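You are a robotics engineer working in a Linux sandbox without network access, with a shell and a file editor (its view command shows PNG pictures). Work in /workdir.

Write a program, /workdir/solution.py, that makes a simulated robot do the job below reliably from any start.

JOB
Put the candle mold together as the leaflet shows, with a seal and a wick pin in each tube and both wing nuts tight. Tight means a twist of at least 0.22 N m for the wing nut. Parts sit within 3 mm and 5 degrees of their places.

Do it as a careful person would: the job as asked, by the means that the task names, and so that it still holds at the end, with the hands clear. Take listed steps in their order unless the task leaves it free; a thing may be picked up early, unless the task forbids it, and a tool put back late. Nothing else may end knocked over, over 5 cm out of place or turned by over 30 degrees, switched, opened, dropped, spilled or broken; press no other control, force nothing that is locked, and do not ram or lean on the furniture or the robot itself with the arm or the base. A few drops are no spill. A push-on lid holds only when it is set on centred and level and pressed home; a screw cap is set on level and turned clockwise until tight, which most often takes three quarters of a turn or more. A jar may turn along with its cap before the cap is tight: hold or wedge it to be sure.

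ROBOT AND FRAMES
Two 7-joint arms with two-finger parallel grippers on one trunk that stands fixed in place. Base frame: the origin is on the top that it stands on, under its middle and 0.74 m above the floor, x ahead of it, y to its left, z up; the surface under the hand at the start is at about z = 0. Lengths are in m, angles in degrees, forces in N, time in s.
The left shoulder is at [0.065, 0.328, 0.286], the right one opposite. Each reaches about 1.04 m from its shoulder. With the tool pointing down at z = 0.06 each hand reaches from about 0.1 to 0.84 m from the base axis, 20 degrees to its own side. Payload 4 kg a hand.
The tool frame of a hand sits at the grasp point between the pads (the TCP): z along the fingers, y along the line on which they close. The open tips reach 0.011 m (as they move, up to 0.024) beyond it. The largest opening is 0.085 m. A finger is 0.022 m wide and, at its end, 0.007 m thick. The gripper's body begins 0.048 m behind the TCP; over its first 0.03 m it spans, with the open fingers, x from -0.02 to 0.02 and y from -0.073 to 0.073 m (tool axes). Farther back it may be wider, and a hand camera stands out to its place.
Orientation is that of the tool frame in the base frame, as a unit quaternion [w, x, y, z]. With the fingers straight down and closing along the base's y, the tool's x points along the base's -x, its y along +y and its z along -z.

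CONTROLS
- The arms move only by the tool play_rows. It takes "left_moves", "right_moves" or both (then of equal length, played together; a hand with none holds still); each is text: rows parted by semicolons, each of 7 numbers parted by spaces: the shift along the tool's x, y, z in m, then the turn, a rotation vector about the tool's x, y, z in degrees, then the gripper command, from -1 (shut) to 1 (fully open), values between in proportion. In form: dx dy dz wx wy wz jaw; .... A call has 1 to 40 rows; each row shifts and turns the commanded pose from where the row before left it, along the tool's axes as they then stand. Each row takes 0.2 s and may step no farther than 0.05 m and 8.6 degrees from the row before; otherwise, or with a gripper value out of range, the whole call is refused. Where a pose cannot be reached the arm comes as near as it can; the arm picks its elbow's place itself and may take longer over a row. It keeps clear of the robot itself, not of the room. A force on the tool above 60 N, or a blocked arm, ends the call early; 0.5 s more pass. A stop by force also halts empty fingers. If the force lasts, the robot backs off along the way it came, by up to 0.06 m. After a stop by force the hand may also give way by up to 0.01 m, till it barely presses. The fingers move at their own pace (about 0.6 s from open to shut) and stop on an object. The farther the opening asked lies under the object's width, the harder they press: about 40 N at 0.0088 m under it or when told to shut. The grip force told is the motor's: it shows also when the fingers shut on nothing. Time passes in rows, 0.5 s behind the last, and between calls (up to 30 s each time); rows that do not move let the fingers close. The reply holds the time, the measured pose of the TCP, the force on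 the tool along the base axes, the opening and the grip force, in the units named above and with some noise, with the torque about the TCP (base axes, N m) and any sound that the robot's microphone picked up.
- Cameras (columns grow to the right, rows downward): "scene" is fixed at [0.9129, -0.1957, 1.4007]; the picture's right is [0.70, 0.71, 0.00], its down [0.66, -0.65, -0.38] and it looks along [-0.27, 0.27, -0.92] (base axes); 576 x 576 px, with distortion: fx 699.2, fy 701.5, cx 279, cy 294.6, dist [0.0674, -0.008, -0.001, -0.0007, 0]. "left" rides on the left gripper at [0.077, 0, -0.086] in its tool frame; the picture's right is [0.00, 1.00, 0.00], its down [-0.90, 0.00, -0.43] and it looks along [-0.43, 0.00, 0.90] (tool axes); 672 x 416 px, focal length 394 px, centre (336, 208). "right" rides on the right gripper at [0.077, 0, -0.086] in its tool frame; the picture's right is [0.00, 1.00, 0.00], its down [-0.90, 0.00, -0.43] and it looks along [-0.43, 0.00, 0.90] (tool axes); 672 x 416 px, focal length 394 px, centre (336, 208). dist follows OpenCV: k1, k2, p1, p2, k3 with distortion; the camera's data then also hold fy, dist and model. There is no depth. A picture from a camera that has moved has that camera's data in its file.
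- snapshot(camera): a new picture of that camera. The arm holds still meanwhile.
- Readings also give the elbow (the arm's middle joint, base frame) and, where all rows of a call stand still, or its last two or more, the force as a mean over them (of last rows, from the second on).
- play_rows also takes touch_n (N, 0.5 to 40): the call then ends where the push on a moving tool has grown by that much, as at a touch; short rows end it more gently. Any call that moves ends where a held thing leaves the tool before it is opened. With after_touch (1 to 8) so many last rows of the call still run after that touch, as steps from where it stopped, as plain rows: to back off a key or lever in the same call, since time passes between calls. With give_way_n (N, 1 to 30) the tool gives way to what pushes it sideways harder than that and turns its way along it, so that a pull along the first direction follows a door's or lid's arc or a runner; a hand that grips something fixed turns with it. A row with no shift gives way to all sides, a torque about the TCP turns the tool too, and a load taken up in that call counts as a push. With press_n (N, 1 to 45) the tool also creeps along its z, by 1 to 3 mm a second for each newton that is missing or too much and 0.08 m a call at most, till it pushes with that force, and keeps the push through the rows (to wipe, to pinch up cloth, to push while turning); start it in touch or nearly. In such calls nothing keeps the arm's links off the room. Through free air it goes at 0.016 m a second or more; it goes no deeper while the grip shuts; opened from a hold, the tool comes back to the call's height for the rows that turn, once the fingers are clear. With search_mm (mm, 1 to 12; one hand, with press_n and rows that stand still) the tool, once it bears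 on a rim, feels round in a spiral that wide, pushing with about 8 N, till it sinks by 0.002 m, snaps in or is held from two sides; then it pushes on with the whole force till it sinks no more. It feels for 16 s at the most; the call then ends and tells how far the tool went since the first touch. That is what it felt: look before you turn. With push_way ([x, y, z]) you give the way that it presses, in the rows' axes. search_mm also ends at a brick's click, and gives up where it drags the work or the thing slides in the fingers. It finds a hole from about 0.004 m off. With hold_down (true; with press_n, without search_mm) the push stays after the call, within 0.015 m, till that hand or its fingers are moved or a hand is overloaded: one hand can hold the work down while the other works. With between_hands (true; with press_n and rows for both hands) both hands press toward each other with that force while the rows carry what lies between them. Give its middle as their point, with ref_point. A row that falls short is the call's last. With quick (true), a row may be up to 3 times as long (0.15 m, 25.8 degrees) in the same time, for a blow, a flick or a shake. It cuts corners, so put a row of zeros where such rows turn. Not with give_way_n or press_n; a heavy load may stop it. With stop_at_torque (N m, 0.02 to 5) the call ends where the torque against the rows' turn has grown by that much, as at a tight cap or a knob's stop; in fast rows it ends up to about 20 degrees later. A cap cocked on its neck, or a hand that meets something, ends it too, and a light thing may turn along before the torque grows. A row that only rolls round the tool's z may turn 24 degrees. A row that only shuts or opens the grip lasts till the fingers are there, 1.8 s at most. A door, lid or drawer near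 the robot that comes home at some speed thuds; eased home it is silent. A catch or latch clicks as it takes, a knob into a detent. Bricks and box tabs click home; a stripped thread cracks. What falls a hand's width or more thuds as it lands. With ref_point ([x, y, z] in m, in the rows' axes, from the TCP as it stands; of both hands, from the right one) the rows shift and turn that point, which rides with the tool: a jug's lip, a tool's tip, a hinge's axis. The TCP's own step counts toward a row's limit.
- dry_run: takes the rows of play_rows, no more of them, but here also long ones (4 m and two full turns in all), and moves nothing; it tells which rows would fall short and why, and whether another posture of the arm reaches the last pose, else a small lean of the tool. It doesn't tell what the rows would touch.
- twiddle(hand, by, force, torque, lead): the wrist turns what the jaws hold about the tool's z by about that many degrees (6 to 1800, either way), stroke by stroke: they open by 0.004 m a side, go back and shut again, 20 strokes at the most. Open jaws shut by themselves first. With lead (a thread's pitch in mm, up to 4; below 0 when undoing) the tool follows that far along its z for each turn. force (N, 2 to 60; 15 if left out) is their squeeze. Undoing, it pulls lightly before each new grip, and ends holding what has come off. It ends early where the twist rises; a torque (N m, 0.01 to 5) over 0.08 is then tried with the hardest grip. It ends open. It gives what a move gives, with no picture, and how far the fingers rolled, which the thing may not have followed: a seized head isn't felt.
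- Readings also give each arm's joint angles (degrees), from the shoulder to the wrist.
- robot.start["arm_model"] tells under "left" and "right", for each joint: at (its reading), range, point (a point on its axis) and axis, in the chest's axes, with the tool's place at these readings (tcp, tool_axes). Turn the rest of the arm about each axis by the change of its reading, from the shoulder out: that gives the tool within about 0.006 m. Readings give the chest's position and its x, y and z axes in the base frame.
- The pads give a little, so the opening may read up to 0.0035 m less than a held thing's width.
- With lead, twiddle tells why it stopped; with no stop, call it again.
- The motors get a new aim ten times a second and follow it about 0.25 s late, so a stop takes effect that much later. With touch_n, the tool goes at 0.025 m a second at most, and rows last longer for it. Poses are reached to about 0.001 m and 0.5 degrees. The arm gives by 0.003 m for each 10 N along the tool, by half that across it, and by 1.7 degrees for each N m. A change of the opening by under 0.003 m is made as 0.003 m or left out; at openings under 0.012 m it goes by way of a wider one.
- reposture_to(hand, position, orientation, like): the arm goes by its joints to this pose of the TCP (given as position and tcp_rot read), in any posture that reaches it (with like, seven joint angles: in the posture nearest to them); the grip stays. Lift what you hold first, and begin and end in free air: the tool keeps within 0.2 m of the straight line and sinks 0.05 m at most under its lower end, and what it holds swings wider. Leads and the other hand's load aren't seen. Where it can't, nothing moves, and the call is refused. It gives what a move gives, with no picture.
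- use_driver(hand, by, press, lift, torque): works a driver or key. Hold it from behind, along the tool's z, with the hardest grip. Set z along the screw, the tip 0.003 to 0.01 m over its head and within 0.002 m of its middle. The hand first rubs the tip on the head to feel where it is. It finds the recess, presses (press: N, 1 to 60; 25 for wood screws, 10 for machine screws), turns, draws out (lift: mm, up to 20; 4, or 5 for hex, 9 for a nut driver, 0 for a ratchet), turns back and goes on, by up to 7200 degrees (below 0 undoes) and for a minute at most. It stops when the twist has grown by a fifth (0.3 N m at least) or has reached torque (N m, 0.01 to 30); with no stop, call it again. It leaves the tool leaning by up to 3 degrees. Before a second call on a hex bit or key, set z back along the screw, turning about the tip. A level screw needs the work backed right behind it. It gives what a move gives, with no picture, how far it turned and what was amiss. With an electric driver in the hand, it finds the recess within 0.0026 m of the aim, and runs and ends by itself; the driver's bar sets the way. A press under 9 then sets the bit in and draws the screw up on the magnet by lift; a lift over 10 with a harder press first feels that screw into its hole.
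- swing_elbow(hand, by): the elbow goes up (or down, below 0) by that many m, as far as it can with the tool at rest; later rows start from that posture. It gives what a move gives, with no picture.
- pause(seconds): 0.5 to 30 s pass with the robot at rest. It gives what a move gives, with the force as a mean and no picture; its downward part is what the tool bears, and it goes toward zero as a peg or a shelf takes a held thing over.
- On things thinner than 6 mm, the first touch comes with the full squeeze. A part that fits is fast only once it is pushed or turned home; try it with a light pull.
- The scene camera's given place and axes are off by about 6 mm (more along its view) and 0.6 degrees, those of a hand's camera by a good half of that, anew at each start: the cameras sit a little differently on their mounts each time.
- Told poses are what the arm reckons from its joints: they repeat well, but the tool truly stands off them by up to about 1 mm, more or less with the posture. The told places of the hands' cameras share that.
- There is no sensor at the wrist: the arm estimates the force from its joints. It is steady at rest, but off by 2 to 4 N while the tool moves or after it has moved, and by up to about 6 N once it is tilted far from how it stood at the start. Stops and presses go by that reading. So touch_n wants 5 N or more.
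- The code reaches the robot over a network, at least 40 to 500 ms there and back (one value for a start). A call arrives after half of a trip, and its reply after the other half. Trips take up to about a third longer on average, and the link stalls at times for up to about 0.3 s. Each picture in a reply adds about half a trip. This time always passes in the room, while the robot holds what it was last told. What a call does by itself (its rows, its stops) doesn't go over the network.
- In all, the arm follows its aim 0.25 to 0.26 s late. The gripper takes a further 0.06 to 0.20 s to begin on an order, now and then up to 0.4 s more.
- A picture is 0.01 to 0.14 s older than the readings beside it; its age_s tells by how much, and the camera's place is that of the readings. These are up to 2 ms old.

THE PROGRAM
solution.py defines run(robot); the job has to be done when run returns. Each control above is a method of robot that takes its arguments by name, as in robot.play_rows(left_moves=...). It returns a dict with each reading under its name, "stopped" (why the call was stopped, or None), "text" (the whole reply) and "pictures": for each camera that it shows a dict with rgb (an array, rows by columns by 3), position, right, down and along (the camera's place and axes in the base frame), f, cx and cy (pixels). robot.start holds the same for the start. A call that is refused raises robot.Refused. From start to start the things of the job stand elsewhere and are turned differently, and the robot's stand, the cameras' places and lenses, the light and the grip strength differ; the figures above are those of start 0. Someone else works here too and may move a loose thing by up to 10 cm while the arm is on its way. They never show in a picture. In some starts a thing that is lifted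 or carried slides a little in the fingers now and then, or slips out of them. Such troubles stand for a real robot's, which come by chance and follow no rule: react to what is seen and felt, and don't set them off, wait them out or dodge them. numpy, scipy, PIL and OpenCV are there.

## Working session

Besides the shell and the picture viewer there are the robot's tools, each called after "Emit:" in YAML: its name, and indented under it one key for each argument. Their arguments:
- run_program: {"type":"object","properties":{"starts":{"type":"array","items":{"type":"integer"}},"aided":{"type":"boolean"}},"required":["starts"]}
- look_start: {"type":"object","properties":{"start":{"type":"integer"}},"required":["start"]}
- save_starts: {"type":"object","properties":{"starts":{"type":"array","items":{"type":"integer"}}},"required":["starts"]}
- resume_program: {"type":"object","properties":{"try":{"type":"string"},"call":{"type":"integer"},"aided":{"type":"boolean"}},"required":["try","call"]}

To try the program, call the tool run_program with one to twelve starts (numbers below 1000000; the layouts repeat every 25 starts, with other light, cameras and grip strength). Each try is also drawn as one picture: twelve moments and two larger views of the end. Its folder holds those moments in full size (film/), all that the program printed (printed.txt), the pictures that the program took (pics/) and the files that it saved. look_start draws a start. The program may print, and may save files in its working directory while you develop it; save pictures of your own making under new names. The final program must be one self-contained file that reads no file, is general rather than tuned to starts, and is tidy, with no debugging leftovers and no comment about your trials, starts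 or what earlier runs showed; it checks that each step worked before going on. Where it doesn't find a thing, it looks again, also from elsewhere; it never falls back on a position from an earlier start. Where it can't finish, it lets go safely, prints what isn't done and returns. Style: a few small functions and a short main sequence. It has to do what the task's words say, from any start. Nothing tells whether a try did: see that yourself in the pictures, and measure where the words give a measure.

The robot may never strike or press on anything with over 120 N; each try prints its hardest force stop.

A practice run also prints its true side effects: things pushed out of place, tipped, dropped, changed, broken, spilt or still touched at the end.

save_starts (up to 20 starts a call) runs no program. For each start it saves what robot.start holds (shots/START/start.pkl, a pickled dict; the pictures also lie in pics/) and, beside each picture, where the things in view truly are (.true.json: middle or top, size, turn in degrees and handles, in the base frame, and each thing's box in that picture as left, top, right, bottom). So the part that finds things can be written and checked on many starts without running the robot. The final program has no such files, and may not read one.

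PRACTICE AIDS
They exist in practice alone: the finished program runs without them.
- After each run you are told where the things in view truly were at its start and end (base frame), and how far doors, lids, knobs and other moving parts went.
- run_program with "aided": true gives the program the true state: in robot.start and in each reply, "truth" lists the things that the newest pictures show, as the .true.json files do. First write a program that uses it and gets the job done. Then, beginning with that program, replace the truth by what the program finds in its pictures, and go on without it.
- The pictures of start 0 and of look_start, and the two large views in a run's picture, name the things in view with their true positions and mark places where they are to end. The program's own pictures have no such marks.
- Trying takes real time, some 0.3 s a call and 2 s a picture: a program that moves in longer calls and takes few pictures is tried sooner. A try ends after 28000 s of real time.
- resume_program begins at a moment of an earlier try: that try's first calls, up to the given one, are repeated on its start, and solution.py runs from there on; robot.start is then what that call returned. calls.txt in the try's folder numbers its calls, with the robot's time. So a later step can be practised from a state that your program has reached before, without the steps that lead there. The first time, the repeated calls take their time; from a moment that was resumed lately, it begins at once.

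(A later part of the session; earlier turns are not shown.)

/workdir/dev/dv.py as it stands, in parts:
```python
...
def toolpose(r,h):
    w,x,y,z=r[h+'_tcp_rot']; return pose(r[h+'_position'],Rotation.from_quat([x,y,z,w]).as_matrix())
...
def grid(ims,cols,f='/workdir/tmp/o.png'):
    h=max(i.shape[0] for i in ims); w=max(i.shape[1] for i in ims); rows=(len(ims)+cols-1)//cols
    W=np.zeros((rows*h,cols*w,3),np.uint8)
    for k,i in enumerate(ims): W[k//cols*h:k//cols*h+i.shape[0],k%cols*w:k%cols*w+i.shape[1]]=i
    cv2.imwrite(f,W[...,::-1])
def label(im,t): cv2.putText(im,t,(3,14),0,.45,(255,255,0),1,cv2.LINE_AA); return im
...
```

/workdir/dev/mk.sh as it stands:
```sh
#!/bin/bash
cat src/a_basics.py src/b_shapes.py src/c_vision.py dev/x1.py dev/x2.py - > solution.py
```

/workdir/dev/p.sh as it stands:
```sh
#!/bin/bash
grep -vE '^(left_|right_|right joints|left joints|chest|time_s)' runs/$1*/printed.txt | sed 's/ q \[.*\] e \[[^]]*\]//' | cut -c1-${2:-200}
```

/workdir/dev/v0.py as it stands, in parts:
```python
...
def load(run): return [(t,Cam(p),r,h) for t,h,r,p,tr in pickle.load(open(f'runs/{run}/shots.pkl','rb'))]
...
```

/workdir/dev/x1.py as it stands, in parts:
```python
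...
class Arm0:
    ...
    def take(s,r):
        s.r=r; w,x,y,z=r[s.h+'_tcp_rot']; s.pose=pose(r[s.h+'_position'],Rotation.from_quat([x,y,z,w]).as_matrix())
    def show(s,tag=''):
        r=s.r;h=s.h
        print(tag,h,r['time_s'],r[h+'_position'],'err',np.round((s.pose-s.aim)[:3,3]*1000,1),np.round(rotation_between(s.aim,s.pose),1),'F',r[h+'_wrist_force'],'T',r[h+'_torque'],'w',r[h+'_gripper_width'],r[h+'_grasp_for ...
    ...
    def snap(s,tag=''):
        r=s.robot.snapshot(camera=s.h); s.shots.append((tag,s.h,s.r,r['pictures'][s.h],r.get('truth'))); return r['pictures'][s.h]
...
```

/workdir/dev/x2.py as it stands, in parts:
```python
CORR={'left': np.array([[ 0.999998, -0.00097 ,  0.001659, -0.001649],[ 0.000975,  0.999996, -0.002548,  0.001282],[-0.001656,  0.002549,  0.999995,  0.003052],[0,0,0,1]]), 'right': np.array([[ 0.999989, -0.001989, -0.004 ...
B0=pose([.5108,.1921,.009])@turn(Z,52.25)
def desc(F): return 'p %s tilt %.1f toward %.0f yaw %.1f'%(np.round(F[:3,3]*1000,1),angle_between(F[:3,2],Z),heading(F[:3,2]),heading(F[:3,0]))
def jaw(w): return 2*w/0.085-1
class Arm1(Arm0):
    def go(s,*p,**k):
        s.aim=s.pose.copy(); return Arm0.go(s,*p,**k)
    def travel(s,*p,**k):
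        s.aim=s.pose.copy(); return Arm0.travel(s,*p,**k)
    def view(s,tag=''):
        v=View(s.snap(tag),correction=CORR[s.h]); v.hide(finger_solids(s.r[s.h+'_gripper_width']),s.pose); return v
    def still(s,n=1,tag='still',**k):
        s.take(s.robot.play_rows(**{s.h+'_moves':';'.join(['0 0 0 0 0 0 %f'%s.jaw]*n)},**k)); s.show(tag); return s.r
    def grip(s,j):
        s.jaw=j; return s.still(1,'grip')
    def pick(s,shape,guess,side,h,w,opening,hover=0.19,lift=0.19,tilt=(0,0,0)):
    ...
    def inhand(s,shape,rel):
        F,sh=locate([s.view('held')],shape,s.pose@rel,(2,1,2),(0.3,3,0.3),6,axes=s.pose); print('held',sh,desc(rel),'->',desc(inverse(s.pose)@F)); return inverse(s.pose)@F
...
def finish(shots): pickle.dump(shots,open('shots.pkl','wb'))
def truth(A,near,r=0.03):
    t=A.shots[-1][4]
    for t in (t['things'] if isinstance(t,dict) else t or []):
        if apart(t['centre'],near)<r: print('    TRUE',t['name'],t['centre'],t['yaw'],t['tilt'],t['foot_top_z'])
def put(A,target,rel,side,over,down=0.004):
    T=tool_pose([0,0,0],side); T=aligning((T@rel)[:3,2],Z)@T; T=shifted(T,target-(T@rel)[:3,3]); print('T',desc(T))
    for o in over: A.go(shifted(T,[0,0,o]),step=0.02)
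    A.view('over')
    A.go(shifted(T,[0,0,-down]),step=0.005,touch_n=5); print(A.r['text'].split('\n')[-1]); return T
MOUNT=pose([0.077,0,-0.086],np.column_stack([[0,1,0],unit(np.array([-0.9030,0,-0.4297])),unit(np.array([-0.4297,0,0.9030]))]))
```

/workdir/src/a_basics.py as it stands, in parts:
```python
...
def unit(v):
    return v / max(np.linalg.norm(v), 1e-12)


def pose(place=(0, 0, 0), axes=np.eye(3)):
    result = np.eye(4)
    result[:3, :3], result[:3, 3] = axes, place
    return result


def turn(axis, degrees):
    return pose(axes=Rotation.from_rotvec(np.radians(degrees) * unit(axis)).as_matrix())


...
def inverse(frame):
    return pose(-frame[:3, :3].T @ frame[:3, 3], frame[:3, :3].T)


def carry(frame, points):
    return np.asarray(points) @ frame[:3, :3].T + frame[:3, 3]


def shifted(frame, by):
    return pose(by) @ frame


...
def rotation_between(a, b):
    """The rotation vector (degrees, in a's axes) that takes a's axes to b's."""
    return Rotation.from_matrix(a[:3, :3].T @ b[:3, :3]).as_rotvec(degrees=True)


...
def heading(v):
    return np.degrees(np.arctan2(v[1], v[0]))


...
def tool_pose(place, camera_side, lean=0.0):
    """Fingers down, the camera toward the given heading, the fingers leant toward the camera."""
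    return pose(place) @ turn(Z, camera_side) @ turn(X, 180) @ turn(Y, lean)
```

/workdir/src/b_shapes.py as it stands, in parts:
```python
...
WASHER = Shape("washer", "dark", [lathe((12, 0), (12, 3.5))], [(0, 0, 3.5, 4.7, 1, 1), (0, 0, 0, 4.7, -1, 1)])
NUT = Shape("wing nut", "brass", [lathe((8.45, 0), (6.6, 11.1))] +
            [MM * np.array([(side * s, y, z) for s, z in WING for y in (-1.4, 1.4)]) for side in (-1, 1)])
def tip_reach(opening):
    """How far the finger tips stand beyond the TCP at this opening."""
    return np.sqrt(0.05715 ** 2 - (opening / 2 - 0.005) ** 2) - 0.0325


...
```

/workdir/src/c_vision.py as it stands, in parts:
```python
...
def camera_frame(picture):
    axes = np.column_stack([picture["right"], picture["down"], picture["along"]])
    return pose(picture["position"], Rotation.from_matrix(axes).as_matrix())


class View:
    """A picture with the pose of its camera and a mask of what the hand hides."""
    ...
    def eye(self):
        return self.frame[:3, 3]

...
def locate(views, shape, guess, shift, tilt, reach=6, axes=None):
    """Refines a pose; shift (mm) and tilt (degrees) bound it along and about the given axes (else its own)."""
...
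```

```bash
cd /workdir && grep -nE ' 1(2[6-9]|3[0-4])\.' runs/010_start0/calls.txt
python - <<'E'
s=open('/workdir/dev/x2.py').read()
s=s.replace("v=View(s.snap(tag),correction=CORR[s.h]);","v=View(s.snap(tag),correction=CORR[s.h]); s.pose=v.told@inverse(MOUNT);")
s=s[:s.index('MOUNT=pose')]+"MOUNT=pose([0.0765,0,-0.0856])@turn(Y,-25.4)@turn(Z,90)\n"
s=s.replace("s.aim=s.pose.copy(); return Arm0.go(s,*p,**k)","s.aim=s.pose.copy(); k.setdefault('extra',1); return Arm0.go(s,*p,**k)")
open('/workdir/dev/x2.py','w').write(s)
E
python - <<'E'
import sys; sys.path.insert(0,'/workdir/dev')
from dv import *
print(pose([0.0765,0,-0.0856])@turn(Y,-25.4)@turn(Z,90))
for s in range(0,25,3):
    try: d=pickle.load(open(f'/workdir/shots/{s}/start.pkl','rb'))
    except: continue
    for h in('left','right'):
        M=inverse(toolpose(d,h))@camera_frame(d['pictures'][h]); print(s,h,M[:3,3],rotation_between(pose([0.0765,0,-0.0856])@turn(Y,-25.4)@turn(Z,90),M),d[h+'_tcp_rot'],d['pictures'][h]['f'])
E
```

```text
79:79 126.6 s play_rows
80:80 126.8 s snapshot
81:81 127.9 s play_rows
82:82 129.7 s play_rows
83:83 129.8 s snapshot
84:84 134.5 s play_rows
85:85 134.7 s snapshot
[[ 0.     -0.9033 -0.4289  0.0765]
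 [ 1.      0.      0.      0.    ]
 [ 0.     -0.4289  0.9033 -0.0856]
 [ 0.      0.      0.      1.    ]]
0 left [ 0.0771  0.0003 -0.0862] [-0.0555  0.0574  0.0521] [0.0, 0.0, 1.0, 0.0] 394.5
0 right [ 0.0765 -0.0001 -0.0856] [0.001  0.053  0.0333] [0.0, 0.0, 1.0, 0.0] 394.5
3 left [ 0.0773  0.0001 -0.0863] [-0.0485  0.0005  0.0381] [0.001, 0.0, 1.0, -0.001] 394.5
3 right [ 0.0746 -0.0006 -0.0815] [-0.1119 -0.0248 -0.0511] [0.0, 0.0, 1.0, 0.0] 394.5
6 left [ 0.077  -0.0001 -0.0863] [-0.0818 -0.0253  0.0122] [0.001, 0.001, 1.0, 0.0] 394.5
6 right [ 0.0766 -0.0001 -0.0854] [-0.0811 -0.0466 -0.0618] [0.0, 0.0, 1.0, 0.0] 394.5
9 left [ 0.0772  0.     -0.0863] [-0.0801 -0.101   0.1021] [0.002, -0.001, 1.0, 0.001] 394.5
9 right [ 0.0769 -0.0006 -0.0859] [-0.1561 -0.0006  0.0381] [0.001, 0.001, 1.0, -0.001] 394.5
15 left [ 0.0775  0.0001 -0.0865] [-0.023   0.0753  0.0849] [0.001, -0.001, 1.0, -0.001] 394.5
15 right [ 0.0771 -0.0002 -0.0855] [-0.042   0.02    0.0297] [-0.001, -0.002, 1.0, 0.001] 394.5
18 left [ 0.077   0.0003 -0.0866] [ 0.0283  0.0076 -0.0461] [0.001, 0.0, 1.0, 0.0] 394.5
18 right [ 0.0767 -0.0002 -0.0857] [-0.0298 -0.0387 -0.0524] [0.0, 0.0, 1.0, 0.001] 394.5
21 left [ 0.0772  0.     -0.0863] [-0.0682  0.0474 -0.029 ] [0.0, 0.001, 1.0, 0.0] 394.5
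21 right [ 0.0766 -0.0005 -0.0857] [-0.0607  0.0168 -0.0895] [0.0, 0.001, 1.0, 0.0] 394.5
24 left [ 0.0769 -0.0002 -0.0861] [-0.035   0.0414  0.0848] [0.0, 0.0, 1.0, 0.0] 394.5
24 right [ 0.0765 -0.     -0.0858] [-0.0735  0.0279  0.1244] [0.0, -0.001, 1.0, 0.0] 394.5
```

```bash
cd /workdir && dev/mk.sh <<'E'
def run(robot):
    shots=[];L=Arm1(robot,'left',shots);R=Arm1(robot,'right',shots)
    try:
        R.jaw=jaw(0.045)
        rel=R.pick(WASHER,pose([.362,-.148,.0195]),-38,-0.0015,0.024,0.045,hover=0.19,lift=0.21)
        st=carry(B0,[-.138,0,.122])
        R.travel(tool_pose([*st[:2],0.21],52.25))
        F,sh=locate([R.view('held')],WASHER,R.pose@pose([0,0,.0225])@turn(X,180),(1,0.5,1),0,6,axes=R.pose); rel=inverse(R.pose)@F; print(desc(rel),sh)
        put(R,st,rel,52.25,(0.035,0.02))
        R.grip(jaw(0.04)); R.go(shifted(R.pose,[0,0,0.06])); v=R.view('placed'); truth(R,st,0.02)
        F=pose([.2856,-.2049,.0088])@turn(Z,174.9)@turn(X,98.2)
        a=heading(F[:3,2]); print('axis heading',a)
        R.jaw=jaw(0.05)
        T=tool_pose(carry(F,[0,0,.0165]),a,-35)
        R.travel(shifted(T,[0,0,0.17]),0.22)
        R.go(shifted(T,[0,0,0.07])); v=R.view('nut'); F,sh=locate([v],NUT,F,(3,3,0.3),(0.3,0.3,3),8,axes=np.eye(4)); print('nut',desc(F),sh); truth(R,F[:3,3])
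        a=heading(F[:3,2]); g=carry(F,[0,0,.0165]); print('g',g)
        T=tool_pose([0,0,0],a,-35); corner=T[:3,:3]@[0.011,0,tip_reach(0.036)]
        T=shifted(T,np.array([g[0],g[1],0.0005])-corner+0.002*unit(F[:3,2]*[1,1,0]))
        R.go(shifted(T,[0,0,0.02])); R.go(T,step=0.01); R.view('at'); R.grip(-1); rel=inverse(R.pose)@F
        R.go(shifted(R.pose,[0,0,0.05])); rel=R.inhand(NUT,rel); truth(R,F[:3,3],.05)
        spot=np.array([.45,-.25,0.0]); T=tool_pose([0,0,0],a,58); N=T@rel; print('nut at place',desc(N))
        low=carry(N,NUT.corners)[:,2].min(); T=shifted(T,spot-[*N[:2,3],low])
        R.travel(shifted(T,[0,0,0.05]),0.1); rel=R.inhand(NUT,rel); truth(R,spot,.05)
        R.go(shifted(T,[0,0,0.01]));R.go(shifted(T,[0,0,0.001]),step=0.005); R.view('down'); truth(R,spot,.05)
        R.grip(jaw(0.055)); R.view('open'); truth(R,spot,.05);R.go(shifted(R.pose,[0,0,0.08]))
        R.travel(tool_pose([*spot[:2],0.12],a)); v=R.view('up'); truth(R,spot,.05)
        F,sh=locate([v],NUT,pose(spot)@turn(Z,a+90),(3,3,0.3),(0,0,5),8); print('nut',desc(F),sh)
        a=heading(F[:3,0])-90; T=tool_pose(carry(F,[0,0,0.0115+tip_reach(.036)]),a)
        R.go(shifted(T,[0,0,0.025]),jaw=jaw(0.048)); R.go(T,step=0.01); R.grip(-1); rel=inverse(R.pose)@F
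        R.go(shifted(R.pose,[0,0,0.18])); R.inhand(NUT,rel)
        R.travel(tool_pose([*st[:2],0.21],52.25+60)); R.view('held'); truth(R,st,.02)
        put(R,st+[0,0,0.009],rel,112,(0.03,0.01)); R.view('on'); truth(R,st,.02); print(R.r['text'])
    finally: finish(shots)
E
```

```text
(no output)
```

Emit:
resume_program:
  try: "010_start0"
  call: 82
  aided: true

```text
start 0: the program ran to its end; ended at 190 s after 48 calls; force stops 0; side effects: mold nut0 is still touched; picture: runs/012_start0/film.png
truly, at the start (base frame, m): mold tube middle [0.356, 0.04, 0.059], turned 52.0 degrees; rubber seal middle [0.437, -0.082, 0.018], turned 9.0 degrees; wick pin middle [0.424, -0.01, 0.077], turned 52.0 degrees; mold tube middle [0.226, -0.064, 0.059], turned -116.0 degrees; rubber seal middle [0.328, -0.023, 0.018], turned -26.0 degrees; wick pin middle [0.376, -0.076, 0.077], turned 52.0 degrees; mold tube middle [0.742, 0.578, 0.05], turned 23.0 degrees; rubber seal middle [0.751, 0.129, 0.009], turned -163.0 degrees; wick pin middle [0.686, 0.33, 0.077], turned 52.0 degrees; mold tube middle [0.738, 0.474, 0.059], turned -59.0 degrees; rubber seal middle [0.614, 0.523, 0.014], turned 70.0 degrees; wick pin middle [0.734, 0.392, 0.077], turned 52.0 degrees; pouring pan middle [0.602, 0.121, 0.025], turned 52.0 degrees; fiber washer middle [0.362, -0.148, 0.021], turned 52.0 degrees; fiber washer middle [0.803, 0.422, 0.021], turned 52.0 degrees; wing nut middle [0.287, -0.194, 0.007], turned 175.0 degrees
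truly, at the end (base frame, m): mold tube middle [0.458, 0.122, 0.077], turned -38.0 degrees; rubber seal middle [0.458, 0.123, 0.033], turned 53.0 degrees; wick pin middle [0.455, 0.125, 0.091], turned 52.0 degrees; mold tube middle [0.226, -0.064, 0.059], turned -116.0 degrees; rubber seal middle [0.328, -0.023, 0.018], turned -26.0 degrees; wick pin middle [0.376, -0.076, 0.077], turned 52.0 degrees; mold tube middle [0.742, 0.578, 0.05], turned 23.0 degrees; rubber seal middle [0.751, 0.129, 0.009], turned -163.0 degrees; wick pin middle [0.686, 0.33, 0.077], turned 52.0 degrees; mold tube middle [0.738, 0.474, 0.059], turned -59.0 degrees; rubber seal middle [0.614, 0.523, 0.014], turned 70.0 degrees; wick pin middle [0.734, 0.392, 0.077], turned 52.0 degrees; pouring pan middle [0.512, 0.192, 0.134], turned 52.0 degrees; fiber washer middle [0.427, 0.083, 0.134], turned 143.0 degrees; fiber washer middle [0.803, 0.422, 0.021], turned 52.0 degrees; wing nut middle [0.427, 0.083, 0.153], turned -158.0 degrees
tilt 179.5 toward 29 yaw -90.0 -> p [ 0.7  0.2 32.6] tilt 179.7 toward 132 yaw -90.0
go right 186.3 [0.4277, 0.0823, 0.2097] err [ 1.4 -0.7 -0.3] [-0.2  0.1  0.1] F [-0.2, -1.5, 1.1] T [0.14, 0.06, 0.24] w 0.036 39.7 q [28.9, 42.7, -38.5, 70.8, 26.0, 74.8, 45.8] e [0.3101, -0.1998, 0.5981] None
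    TRUE fiber washer [0.427, 0.083, 0.134] 143.0 0 [0.132, 0.136]
    TRUE wing nut [0.428, 0.083, 0.187] -158.0 0 [0.176, 0.198]
T p [426.7  82.6 174.5] tilt 179.5 toward 83 yaw 112.0
go right 187.6 [0.4271, 0.0827, 0.2041] err [ 0.4  0.1 -0.4] [0.1 0.2 0.2] F [-0.2, -2.4, 0.9] T [0.21, 0.07, 0.17] w 0.036 40.2 q [28.6, 42.9, -38.5, 71.5, 25.8, 73.7, 45.4] e [0.3118, -0.1999, 0.5971] None
go right 188.6 [0.4268, 0.0823, 0.1849] err [ 0.1 -0.3  0.4] [-0.1 -0.3 -0.2] F [-0.1, -0.7, -0.9] T [0.01, 0.09, -0.01] w 0.036 39.9 q [28.9, 43.8, -37.9, 73.6, 26.8, 71.1, 44.9] e [0.316, -0.1972, 0.5921] None
go right 190.2 [0.4267, 0.0826, 0.1755] err [ 0. -0.  5.] [ 0.1  0.1 -0.2] F [0.1, -1.4, 1.4] T [0.11, -0.08, 0.06] w 0.036 39.5 q [28.6, 44.4, -37.8, 74.4, 26.8, 69.6, 44.9] e [0.319, -0.196, 0.589] stopped in row 4 (right hand): the force on the tool changed by as much as was asked; the commanded pose now lies on the row's line, as far along as the tool got
stopped in row 4 (right hand): the force on the tool changed by as much as was asked; the commanded pose now lies on the row's line, as far along as the tool got
    TRUE fiber washer [0.427, 0.083, 0.134] 143.0 0 [0.132, 0.136]
    TRUE wing nut [0.427, 0.083, 0.153] -158.0 0 [0.142, 0.164]
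time_s: 190.2
left_position: [0.5, 0.5498, 0.3797]
left_tcp_rot: [0.0, -0.706, 0.708, 0.001]
left_wrist_force: [0.9, 0.2, -0.6]
left_torque: [0.05, 0.1, 0.0]
left_gripper_width: 0.0853
left_grasp_force: 0.1
left_joint angles: [-21.0, 25.0, 10.1, 61.1, -4.2, 94.3, 120.0]
left_elbow: [0.225, 0.3991, 0.6672]
right_position: [0.4267, 0.0826, 0.1755]
right_tcp_rot: [-0.003, 0.558, 0.83, 0.003]
right_wrist_force: [0.1, -1.4, 1.4]
right_torque: [0.11, -0.08, 0.06]
right_gripper_width: 0.036
right_grasp_force: 39.5
right_joint angles: [28.6, 44.4, -37.8, 74.4, 26.8, 69.6, 44.9]
right_elbow: [0.319, -0.196, 0.589]
right joints allow a turn about the tool's z of: [280.0, -150.0]
chest position: [0.0001, -0.0, 0.2858]
chest axes: [[1.0, 0.0, 0.0], [0.0, 1.0, 0.0], [0.0, 0.0, 1.0]]
stopped in row 4 (right hand): the force on the tool changed by as much as was asked; the commanded pose now lies on the row's line, as far along as the tool got
```

```bash
cd /workdir && ls runs; dev/p.sh 012 170 | grep -v '^stopped'; python - <<'E'
import sys; sys.path.insert(0,'dev')
from dv import *
S=shots(os.path.basename(glob.glob('runs/012*')[0]))
grid([label(v.rgb.clip(0,255).astype(np.uint8)[100:380,136:536].copy(),v.tag) for v in S[3:]],4)
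E
```

```text
003_start4
004_start0
005_start0
006_start0
007_start0
008_start0
009_start0
010_start0
011_start0
012_start0
go right 134.3 [0.363, -0.1488, 0.1901] err [ 1.  -0.8  0.1] [ 0.   0.1 -0.2] F [0.2, -1.4, 0.6] T [0.08, 0.22, 0.19] w 0.0455 0.1 None
found washer p [ 362.  -147.5   19.5] tilt 0.0 toward 126 yaw -0.0 0.9748660931821729
go right 136.0 [0.362, -0.1475, 0.0715] err [ 0.   0.  -0.7] [-0.1  0.  -0.2] F [0.9, -0.7, 0.3] T [-0.1, 0.18, -0.01] w 0.0455 0.1 None
go right 137.5 [0.3617, -0.1477, 0.0429] err [-0.3 -0.2  0.7] [-0.1  0.   0.3] F [1.0, 0.1, 1.6] T [-0.17, 0.13, 0.14] w 0.0455 0.0 None
grip right 139.2 [0.3617, -0.1477, 0.0428] err [-0.3 -0.2  0.6] [-0.1  0.   0.3] F [1.0, 0.0, 1.7] T [-0.14, 0.13, 0.15] w 0.024 39.5 None
go right 140.9 [0.3619, -0.1476, 0.083] err [0.2 0.1 0.2] [-0.   0.  -0.1] F [0.4, -1.0, 0.6] T [0.27, 0.08, 0.09] w 0.024 39.9 None
go right 142.5 [0.3615, -0.1484, 0.2103] err [-0.4 -0.8  0.3] [ 0.  -0.   0.1] F [0.5, -0.1, -1.6] T [-0.18, 0.17, -0.01] w 0.024 39.6 None
held 0.5089340727407854 p [ 0.1 -0.4 23.3] tilt 179.9 toward 71 yaw -38.3 -> p [ 0.   0.3 24.5] tilt 179.0 toward 175 yaw -38.3
go right 146.0 [0.4262, 0.0827, 0.2109] err [-0.1 -0.3  0.9] [-0.2  0.1  0.1] F [0.0, -1.8, -1.3] T [0.2, 0.07, 0.1] w 0.024 40.2 None
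p [ 0.4  0.1 23.5] tilt 180.0 toward 166 yaw 0.0 0.596240234375
T p [425.9  82.7 154.5] tilt 180.0 toward -38 yaw 52.3
go right 147.5 [0.4263, 0.0819, 0.1896] err [ 0.4 -0.8  0.1] [-0.2  0.1  0.3] F [1.9, -1.2, 1.0] T [0.22, 0.38, 0.07] w 0.024 39.6 None
go right 148.5 [0.4253, 0.0825, 0.1741] err [-0.6 -0.2 -0.4] [-0.3  0.  -0.2] F [0.7, -1.2, -0.4] T [0.1, 0.13, 0.05] w 0.024 39.8 None
go right 150.6 [0.4266, 0.0829, 0.1556] err [0.7 0.2 5.1] [ 0.1  0.2 -0.2] F [-0.3, -1.7, 2.5] T [0.1, 0.02, 0.15] w 0.024 39.9 stopped in row 6 (right hand): the force o
grip right 151.7 [0.4266, 0.0829, 0.1554] err [ 0.   0.  -0.2] [0. 0. 0.] F [-0.3, -1.3, 1.6] T [0.09, 0.02, 0.16] w 0.0395 0.0 None
go right 153.0 [0.4265, 0.0827, 0.2158] err [-0.1 -0.2  0.4] [0. 0. 0.] F [-0.4, 1.1, 0.3] T [-0.21, -0.06, -0.07] w 0.0395 0.0 None
    TRUE fiber washer [0.427, 0.083, 0.134] 143.0 0 [0.132, 0.136]
axis heading 84.9
go right 156.5 [0.2872, -0.1887, 0.1754] err [ 0.1 -0.1 -1. ] [-0.2 -0.1  0.2] F [0.0, 0.0, 1.4] T [-0.05, 0.0, 0.15] w 0.0495 0.0 None
go right 158.0 [0.2864, -0.1887, 0.0769] err [-0.7 -0.1  0.5] [ 0.2 -0.   0.1] F [0.7, -0.6, 1.5] T [0.03, 0.3, -0.05] w 0.0495 0.0 None
nut p [ 285.6 -204.5    8.8] tilt 98.2 toward 85 yaw 175.0 0.7776571711097394
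    TRUE wing nut [0.287, -0.194, 0.007] 175.0 98 [-0.003, 0.017]
g [ 0.2871 -0.1882  0.0065]
go right 159.3 [0.2882, -0.1817, 0.0463] err [0.6 0.3 0.5] [ 0.1  0.1 -0.1] F [0.8, 0.0, 0.1] T [-0.2, 0.08, 0.14] w 0.0495 0.0 None
go right 160.7 [0.2879, -0.1821, 0.0254] err [ 0.3 -0.1 -0.4] [-0.4  0.   0.2] F [-0.8, 0.3, 0.7] T [-0.29, -0.01, 0.14] w 0.0495 0.1 None
grip right 162.7 [0.288, -0.1821, 0.0255] err [ 0.4 -0.1 -0.3] [-0.5  0.1  0.2] F [-0.7, 0.2, 0.9] T [-0.29, -0.02, 0.14] w 0.036 40.1 None
go right 163.9 [0.288, -0.1818, 0.0761] err [0.  0.3 0.6] [ 0.1 -0.2 -0.3] F [-1.6, -0.8, 0.9] T [-0.15, -0.07, 0.23] w 0.036 39.8 None
held 0.7873042042892758 p [-8.9 -0.6 26.6] tilt 116.7 toward 0 yaw -90.2 -> p [-8.   0.2 25.5] tilt 116.3 toward 0 yaw -90.2
    TRUE wing nut [0.287, -0.194, 0.057] 175.0 98 [0.047, 0.067]
nut at place p [  1.7  17.3 -20.3] tilt 5.7 toward 84 yaw 175.5
go right 168.4 [0.4482, -0.2683, 0.0701] err [-0.1 -1.  -1.1] [ 0.1 -0.1 -0.2] F [1.3, 0.1, 0.4] T [-0.02, 0.41, 0.57] w 0.036 40.0 None
held 0.8721940248402201 p [-8.   0.2 25.5] tilt 116.3 toward 0 yaw -90.2 -> p [-7.8  0.2 26.6] tilt 118.9 toward 0 yaw -90.2
    TRUE wing nut [0.45, -0.249, 0.059] 175.0 3 [0.047, 0.07]
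go right 169.7 [0.4487, -0.2672, 0.031] err [ 0.4  0.1 -0.2] [-0.2 -0.1  0. ] F [0.5, -0.8, 1.9] T [-0.11, 0.42, 0.49] w 0.036 39.3 None
go right 170.9 [0.4484, -0.267, 0.0235] err [0.1 0.3 1.3] [-0.2  0.1  0.1] F [1.5, 0.5, 3.5] T [-0.01, 0.43, 0.59] w 0.036 39.3 None
    TRUE wing nut [0.45, -0.247, 0.011] 175.0 3 [0.0, 0.023]
grip right 172.4 [0.4481, -0.2672, 0.0224] err [-0.2  0.1  0.2] [0.1 0.1 0.1] F [1.2, -0.3, 0.0] T [-0.06, 0.35, 0.42] w 0.0548 0.0 None
    TRUE wing nut [0.45, -0.248, 0.011] 175.0 0 [0.0, 0.022]
go right 173.9 [0.4481, -0.2674, 0.103] err [ 0.3 -0.3  0.4] [-0.1 -0.1 -0. ] F [1.6, -0.6, 0.5] T [-0.05, 0.25, 0.39] w 0.0548 0.0 None
go right 176.5 [0.45, -0.2506, 0.1199] err [ 0.  -0.6 -0.1] [ 0.2 -0.  -0.2] F [1.8, 0.5, -0.8] T [-0.21, 0.4, 0.17] w 0.0548 0.1 None
    TRUE wing nut [0.45, -0.248, 0.011] 175.0 0 [0.0, 0.022]
nut p [ 449.8 -247.5    0.1] tilt 0.0 toward -88 yaw 175.2 0.9461262772894713
go right 178.0 [0.4503, -0.2469, 0.0592] err [ 0.5  0.6 -0.5] [ 0.2 -0.   0. ] F [0.8, -1.3, 0.3] T [0.01, 0.2, 0.22] w 0.0475 0.1 None
go right 179.5 [0.4503, -0.2476, 0.0342] err [ 0.5 -0.1 -0.5] [ 0.2 -0.   0. ] F [-0.1, 0.8, 1.3] T [-0.23, 0.0, 0.32] w 0.0475 0.0 None
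grip right 181.0 [0.45, -0.248, 0.0346] err [ 0.2 -0.5 -0.1] [-0.2  0.4  0. ] F [-0.7, 0.0, 2.5] T [-0.14, -0.16, 0.15] w 0.036 39.8 None
go right 182.8 [0.4495, -0.2462, 0.2154] err [-0.5  1.8  0.8] [-0.1 -0.4 -0.1] F [0.2, -1.2, 0.4] T [0.19, 0.28, 0.07] w 0.036 39.9 None
held 0.89027522489278 p [ 0.2 -0.3 34.5] tilt 179.5 toward 29 yaw -90.0 -> p [ 0.7  0.2 32.6] tilt 179.7 toward 132 yaw -90.0
go right 186.3 [0.4277, 0.0823, 0.2097] err [ 1.4 -0.7 -0.3] [-0.2  0.1  0.1] F [-0.2, -1.5, 1.1] T [0.14, 0.06, 0.24] w 0.036 39.7 None
    TRUE fiber washer [0.427, 0.083, 0.134] 143.0 0 [0.132, 0.136]
    TRUE wing nut [0.428, 0.083, 0.187] -158.0 0 [0.176, 0.198]
T p [426.7  82.6 174.5] tilt 179.5 toward 83 yaw 112.0
go right 187.6 [0.4271, 0.0827, 0.2041] err [ 0.4  0.1 -0.4] [0.1 0.2 0.2] F [-0.2, -2.4, 0.9] T [0.21, 0.07, 0.17] w 0.036 40.2 None
go right 188.6 [0.4268, 0.0823, 0.1849] err [ 0.1 -0.3  0.4] [-0.1 -0.3 -0.2] F [-0.1, -0.7, -0.9] T [0.01, 0.09, -0.01] w 0.036 39.9 None
go right 190.2 [0.4267, 0.0826, 0.1755] err [ 0. -0.  5.] [ 0.1  0.1 -0.2] F [0.1, -1.4, 1.4] T [0.11, -0.08, 0.06] w 0.036 39.5 stopped in row 4 (right hand): the force 
    TRUE fiber washer [0.427, 0.083, 0.134] 143.0 0 [0.132, 0.136]
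    TRUE wing nut [0.427, 0.083, 0.153] -158.0 0 [0.142, 0.164]
```

View /workdir/tmp/o.png

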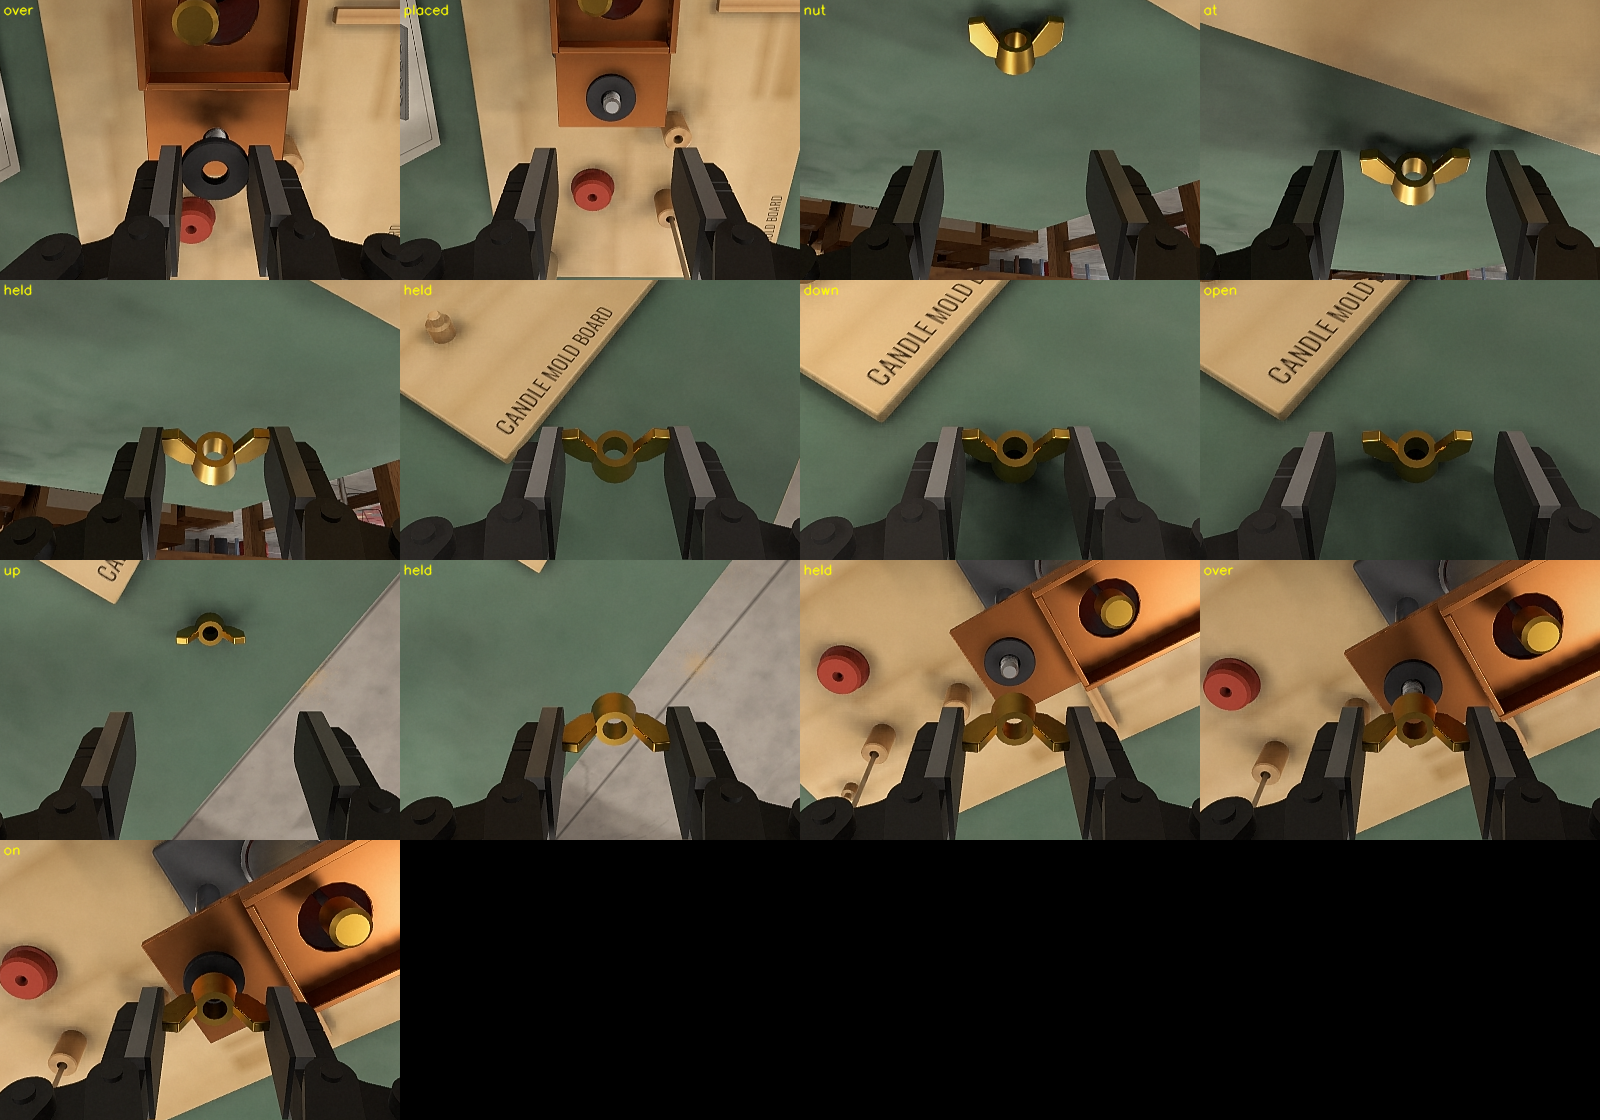

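```bash
cd /workdir && tail -3 runs/012_start0/calls.txt; cat >> dev/x2.py <<'E'
def roll(A,deg,sink=0,step=20,tag='roll',**k):
    n=int(np.ceil(abs(deg)/step))
    A.take(A.robot.play_rows(**{A.h+'_moves':';'.join(['0 0 %f 0 0 %f %f'%(sink/n,deg/n,A.jaw)]*n+['0 0 0 0 0 0 %f'%A.jaw])},**k)); A.show(tag)
    print('   ',[l for l in A.r['text'].split('\n') if not l.startswith(('left','right_','chest','time'))])
E
dev/mk.sh <<'E'
def run(robot):
    shots=[];L=Arm1(robot,'left',shots);R=Arm1(robot,'right',shots)
    st=carry(B0,[-.138,0,.122])
    try:
        R.jaw=-1
        for i in range(3):
            roll(R,90,press_n=4); R.view('turn'); truth(R,st,.02)
        R.grip(jaw(0.046)); R.view('open'); truth(R,st,.02)
        for i in range(14):
            roll(R,-180,tag='back'); R.grip(-1); roll(R,180,0.0006,stop_at_torque=0.3); s=R.r['stopped']; R.view('turn'); truth(R,st,.02)
            if s: break
            R.grip(jaw(0.046))
        R.still(4)
    finally: finish(shots)
E
```

```text
128 188.7 s snapshot
129 190.2 s play_rows
130 190.4 s snapshot
```

Emit:
resume_program:
  try: "012_start0"
  call: 130
  aided: true

```text
start 0: the program ran to its end; ended at 232 s after 23 calls; force stops 0; side effects: mold nut0 is still touched; picture: runs/013_start0/film.png
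truly, at the start (base frame, m): mold tube middle [0.356, 0.04, 0.059], turned 52.0 degrees; rubber seal middle [0.437, -0.082, 0.018], turned 9.0 degrees; wick pin middle [0.424, -0.01, 0.077], turned 52.0 degrees; mold tube middle [0.226, -0.064, 0.059], turned -116.0 degrees; rubber seal middle [0.328, -0.023, 0.018], turned -26.0 degrees; wick pin middle [0.376, -0.076, 0.077], turned 52.0 degrees; mold tube middle [0.742, 0.578, 0.05], turned 23.0 degrees; rubber seal middle [0.751, 0.129, 0.009], turned -163.0 degrees; wick pin middle [0.686, 0.33, 0.077], turned 52.0 degrees; mold tube middle [0.738, 0.474, 0.059], turned -59.0 degrees; rubber seal middle [0.614, 0.523, 0.014], turned 70.0 degrees; wick pin middle [0.734, 0.392, 0.077], turned 52.0 degrees; pouring pan middle [0.602, 0.121, 0.025], turned 52.0 degrees; fiber washer middle [0.362, -0.148, 0.021], turned 52.0 degrees; fiber washer middle [0.803, 0.422, 0.021], turned 52.0 degrees; wing nut middle [0.287, -0.194, 0.007], turned 175.0 degrees
truly, at the end (base frame, m): mold tube middle [0.458, 0.123, 0.077], turned -38.0 degrees; wick pin middle [0.455, 0.126, 0.091], turned 52.0 degrees; mold tube middle [0.226, -0.064, 0.059], turned -116.0 degrees; rubber seal middle [0.328, -0.023, 0.018], turned -26.0 degrees; wick pin middle [0.376, -0.076, 0.077], turned 52.0 degrees; mold tube middle [0.742, 0.578, 0.05], turned 23.0 degrees; rubber seal middle [0.751, 0.129, 0.009], turned -163.0 degrees; wick pin middle [0.686, 0.33, 0.077], turned 52.0 degrees; mold tube middle [0.738, 0.474, 0.059], turned -59.0 degrees; rubber seal middle [0.614, 0.523, 0.014], turned 70.0 degrees; wick pin middle [0.734, 0.393, 0.077], turned 52.0 degrees; pouring pan middle [0.512, 0.192, 0.134], turned 52.0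 degrees; fiber washer middle [0.427, 0.082, 0.134], turned 145.0 degrees; fiber washer middle [0.803, 0.422, 0.021], turned 52.0 degrees; wing nut middle [0.427, 0.083, 0.15], turned 112.0 degrees; wing nut middle [0.706, 0.408, 0.015], turned 49.0 degrees
None
back right 214.5 [0.4267, 0.0836, 0.1741] err [ 0.2  0.1 -2.3] [-0.2  0.  89.9] F [-0.3, -3.1, 0.7] T [0.44, 0.03, 0.18] w 0.0455 0.1 q [18.5, 56.5, -68.7, 74.0, 52.0, 81.6, -61.1] e [0.3931, -0.2281, 0.5232] None
    ["right joints allow a turn about the tool's z of: [180.0, -240.0]"]
grip right 216.1 [0.4269, 0.083, 0.1742] err [ 0.4 -0.5 -2.2] [-0.4 -0.  90. ] F [1.1, -4.0, 2.0] T [0.13, 0.18, 0.21] w 0.036 39.9 q [18.6, 56.5, -68.5, 74.0, 51.9, 81.7, -61.1] e [0.3919, -0.2281, 0.5231] None
roll right 219.1 [0.4265, 0.0827, 0.1736] err [ 0.  -0.8 -2.8] [  0.2   0.1 -89.5] F [-1.2, -3.6, 1.1] T [-0.36, -0.19, 0.26] w 0.036 40.2 q [78.3, 50.0, 61.9, 76.8, -43.9, 78.1, -175.3] e [0.1338, -0.0119, 0.552] None
    ["right joints allow a turn about the tool's z of: [10.0, -360.0]"]
    TRUE fiber washer [0.427, 0.082, 0.134] 145.0 0 [0.131, 0.136]
    TRUE wing nut [0.427, 0.083, 0.15] -69.0 0 [0.139, 0.161]
grip right 221.2 [0.4265, 0.0829, 0.1737] err [ 0.  -0.6 -2.7] [  0.2  -0.1 -89.1] F [0.1, 0.9, 0.8] T [-0.16, 0.04, 0.18] w 0.0455 0.1 q [78.3, 49.9, 61.8, 76.9, -43.7, 78.0, -175.8] e [0.1339, -0.0131, 0.5522] None
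back right 224.2 [0.4264, 0.0836, 0.1738] err [-0.1  0.1 -2.6] [-0.2 -0.2 90.2] F [-1.7, 0.1, -0.5] T [-0.25, -0.12, -0.05] w 0.0455 0.1 q [18.6, 56.4, -68.3, 74.0, 51.6, 81.5, -61.1] e [0.392, -0.228, 0.523] None
    ["right joints allow a turn about the tool's z of: [180.0, -240.0]"]
grip right 225.8 [0.4268, 0.0828, 0.1741] err [ 0.3 -0.7 -2.3] [-0.2 -0.2 90.3] F [-0.9, -1.8, -0.4] T [-0.4, -0.11, -0.07] w 0.036 39.8 q [18.7, 56.4, -68.1, 73.9, 51.6, 81.6, -61.1] e [0.392, -0.2279, 0.524] None
roll right 230.2 [0.4267, 0.0829, 0.1732] err [ 0.2 -0.6 -3.2] [  0.2  -0.2 -90.9] F [0.2, -2.9, 3.8] T [0.16, 0.21, 0.17] w 0.036 39.4 q [78.6, 50.0, 62.0, 77.1, -43.8, 77.7, -173.8] e [0.133, -0.0121, 0.5519] stopped in row 10 (right hand): the torque grew by the amount asked; the commanded pose is now the measured one
    ["right joints allow a turn about the tool's z of: [10.0, -360.0]", 'stopped in row 10 (right hand): the torque grew by the amount asked; the commanded pose is now the measured one']
    TRUE fiber washer [0.427, 0.082, 0.134] 145.0 0 [0.131, 0.136]
    TRUE wing nut [0.427, 0.083, 0.15] 112.0 0 [0.139, 0.161]
still right 231.9 [0.4267, 0.0829, 0.1732] err [ 0.2 -0.6 -3.2] [  0.2  -0.2 -91. ] F [0.2, -1.5, 3.7] T [0.18, 0.19, 0.17] w 0.036 40.2 q [78.5, 49.9, 61.9, 77.1, -43.8, 77.7, -173.7] e [0.1329, -0.0131, 0.5519] None
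```

```bash
cd /workdir && ls runs | tail -1; dev/p.sh 013 250 | grep -v '^stopped'
```

```text
013_start0
roll right 193.5 [0.4276, 0.083, 0.1759] err [ 1.1 -0.5 -0.5] [-0.3 -0.1 90.2] F [1.2, 0.2, 3.8] T [-0.46, -0.06, 0.24] w 0.036 39.5 None
    ["right joints allow a turn about the tool's z of: [180.0, -240.0]"]
    TRUE fiber washer [0.427, 0.082, 0.134] 145.0 0 [0.132, 0.136]
    TRUE wing nut [0.427, 0.083, 0.152] 112.0 0 [0.141, 0.163]
roll right 196.9 [0.427, 0.0821, 0.1756] err [ 0.5 -1.4 -0.8] [   0.6    0.2 -179.6] F [1.6, -3.4, 4.7] T [-0.27, 0.24, 0.08] w 0.036 40.1 None
    ["right joints allow a turn about the tool's z of: [90.0, -330.0]"]
    TRUE fiber washer [0.427, 0.082, 0.134] 145.0 0 [0.132, 0.136]
    TRUE wing nut [0.427, 0.083, 0.152] 22.0 0 [0.141, 0.163]
roll right 200.3 [0.426, 0.0825, 0.1752] err [-0.5 -1.  -1.2] [  0.2   0.1 -89.8] F [-0.1, -5.1, 1.8] T [0.09, 0.13, 0.21] w 0.036 39.3 None
    ["right joints allow a turn about the tool's z of: [0.0, -360.0]"]
    TRUE fiber washer [0.427, 0.082, 0.134] 145.0 0 [0.132, 0.136]
    TRUE wing nut [0.427, 0.083, 0.152] -68.0 0 [0.141, 0.163]
grip right 201.8 [0.4267, 0.0833, 0.1751] err [ 0.2 -0.2 -1.3] [  0.2   0.1 -89.7] F [-0.6, -1.8, 0.1] T [0.24, 0.01, 0.18] w 0.0455 0.1 None
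    TRUE fiber washer [0.427, 0.082, 0.134] 145.0 0 [0.132, 0.136]
    TRUE wing nut [0.427, 0.083, 0.152] -68.0 0 [0.141, 0.163]
back right 205.1 [0.4266, 0.0833, 0.1753] err [ 0.1 -0.2 -1.1] [-0.  -0.1 90. ] F [-0.7, -0.7, 1.6] T [-0.1, 0.01, 0.03] w 0.0455 0.0 None
    ["right joints allow a turn about the tool's z of: [180.0, -240.0]"]
grip right 206.6 [0.4267, 0.0828, 0.1753] err [ 0.2 -0.7 -1.1] [-0.2 -0.2 90.2] F [-0.4, -3.3, 2.3] T [-0.14, 0.0, 0.01] w 0.036 40.2 None
roll right 210.0 [0.4269, 0.083, 0.1746] err [ 0.4 -0.5 -1.8] [  0.2  -0.2 -89.4] F [2.4, -4.9, 1.8] T [0.04, 0.27, 0.13] w 0.036 39.8 None
    ["right joints allow a turn about the tool's z of: [10.0, -360.0]"]
    TRUE fiber washer [0.427, 0.082, 0.134] 145.0 0 [0.132, 0.136]
    TRUE wing nut [0.427, 0.083, 0.151] 112.0 0 [0.14, 0.162]
grip right 211.6 [0.4262, 0.0838, 0.1747] err [-0.3  0.3 -1.7] [  0.2  -0.2 -89.8] F [1.6, -1.3, 1.4] T [0.16, 0.26, 0.11] w 0.0455 0.0 None
back right 214.5 [0.4267, 0.0836, 0.1741] err [ 0.2  0.1 -2.3] [-0.2  0.  89.9] F [-0.3, -3.1, 0.7] T [0.44, 0.03, 0.18] w 0.0455 0.1 None
    ["right joints allow a turn about the tool's z of: [180.0, -240.0]"]
grip right 216.1 [0.4269, 0.083, 0.1742] err [ 0.4 -0.5 -2.2] [-0.4 -0.  90. ] F [1.1, -4.0, 2.0] T [0.13, 0.18, 0.21] w 0.036 39.9 None
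roll right 219.1 [0.4265, 0.0827, 0.1736] err [ 0.  -0.8 -2.8] [  0.2   0.1 -89.5] F [-1.2, -3.6, 1.1] T [-0.36, -0.19, 0.26] w 0.036 40.2 None
    ["right joints allow a turn about the tool's z of: [10.0, -360.0]"]
    TRUE fiber washer [0.427, 0.082, 0.134] 145.0 0 [0.131, 0.136]
    TRUE wing nut [0.427, 0.083, 0.15] -69.0 0 [0.139, 0.161]
grip right 221.2 [0.4265, 0.0829, 0.1737] err [ 0.  -0.6 -2.7] [  0.2  -0.1 -89.1] F [0.1, 0.9, 0.8] T [-0.16, 0.04, 0.18] w 0.0455 0.1 None
back right 224.2 [0.4264, 0.0836, 0.1738] err [-0.1  0.1 -2.6] [-0.2 -0.2 90.2] F [-1.7, 0.1, -0.5] T [-0.25, -0.12, -0.05] w 0.0455 0.1 None
    ["right joints allow a turn about the tool's z of: [180.0, -240.0]"]
grip right 225.8 [0.4268, 0.0828, 0.1741] err [ 0.3 -0.7 -2.3] [-0.2 -0.2 90.3] F [-0.9, -1.8, -0.4] T [-0.4, -0.11, -0.07] w 0.036 39.8 None
roll right 230.2 [0.4267, 0.0829, 0.1732] err [ 0.2 -0.6 -3.2] [  0.2  -0.2 -90.9] F [0.2, -2.9, 3.8] T [0.16, 0.21, 0.17] w 0.036 39.4 stopped in row 10 (right hand): the torque grew by the amount asked; the commanded pose is now the measured one
    ["right joints allow a turn about the tool's z of: [10.0, -360.0]", 'stopped in row 10 (right hand): the torque grew by the amount asked; the commanded pose is now the measured one']
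    TRUE fiber washer [0.427, 0.082, 0.134] 145.0 0 [0.131, 0.136]
    TRUE wing nut [0.427, 0.083, 0.15] 112.0 0 [0.139, 0.161]
still right 231.9 [0.4267, 0.0829, 0.1732] err [ 0.2 -0.6 -3.2] [  0.2  -0.2 -91. ] F [0.2, -1.5, 3.7] T [0.18, 0.19, 0.17] w 0.036 40.2 None
```

```bash
cd /workdir && tail -2 runs/013_start0/calls.txt; dev/mk.sh <<'E'
def run(robot):
    shots=[];L=Arm1(robot,'left',shots);R=Arm1(robot,'right',shots)
    st=carry(B0,[-.138,0,.122])
    try:
        R.grip(jaw(0.046)); roll(R,-180,tag='back')
        for i in range(4):
            R.take(robot.twiddle(hand='right',by=720,force=25,torque=0.3,lead=1.25)); R.show('twiddle'); print('   ',[l for l in R.r['text'].split('\n') if not l.startswith(('left','right_','chest','time'))]); s=R.r['stopped']
            R.view('turn'); truth(R,st,.02)
            if s: break
    finally: finish(shots)
E
```

```text
152 230.4 s snapshot
153 231.9 s play_rows
```

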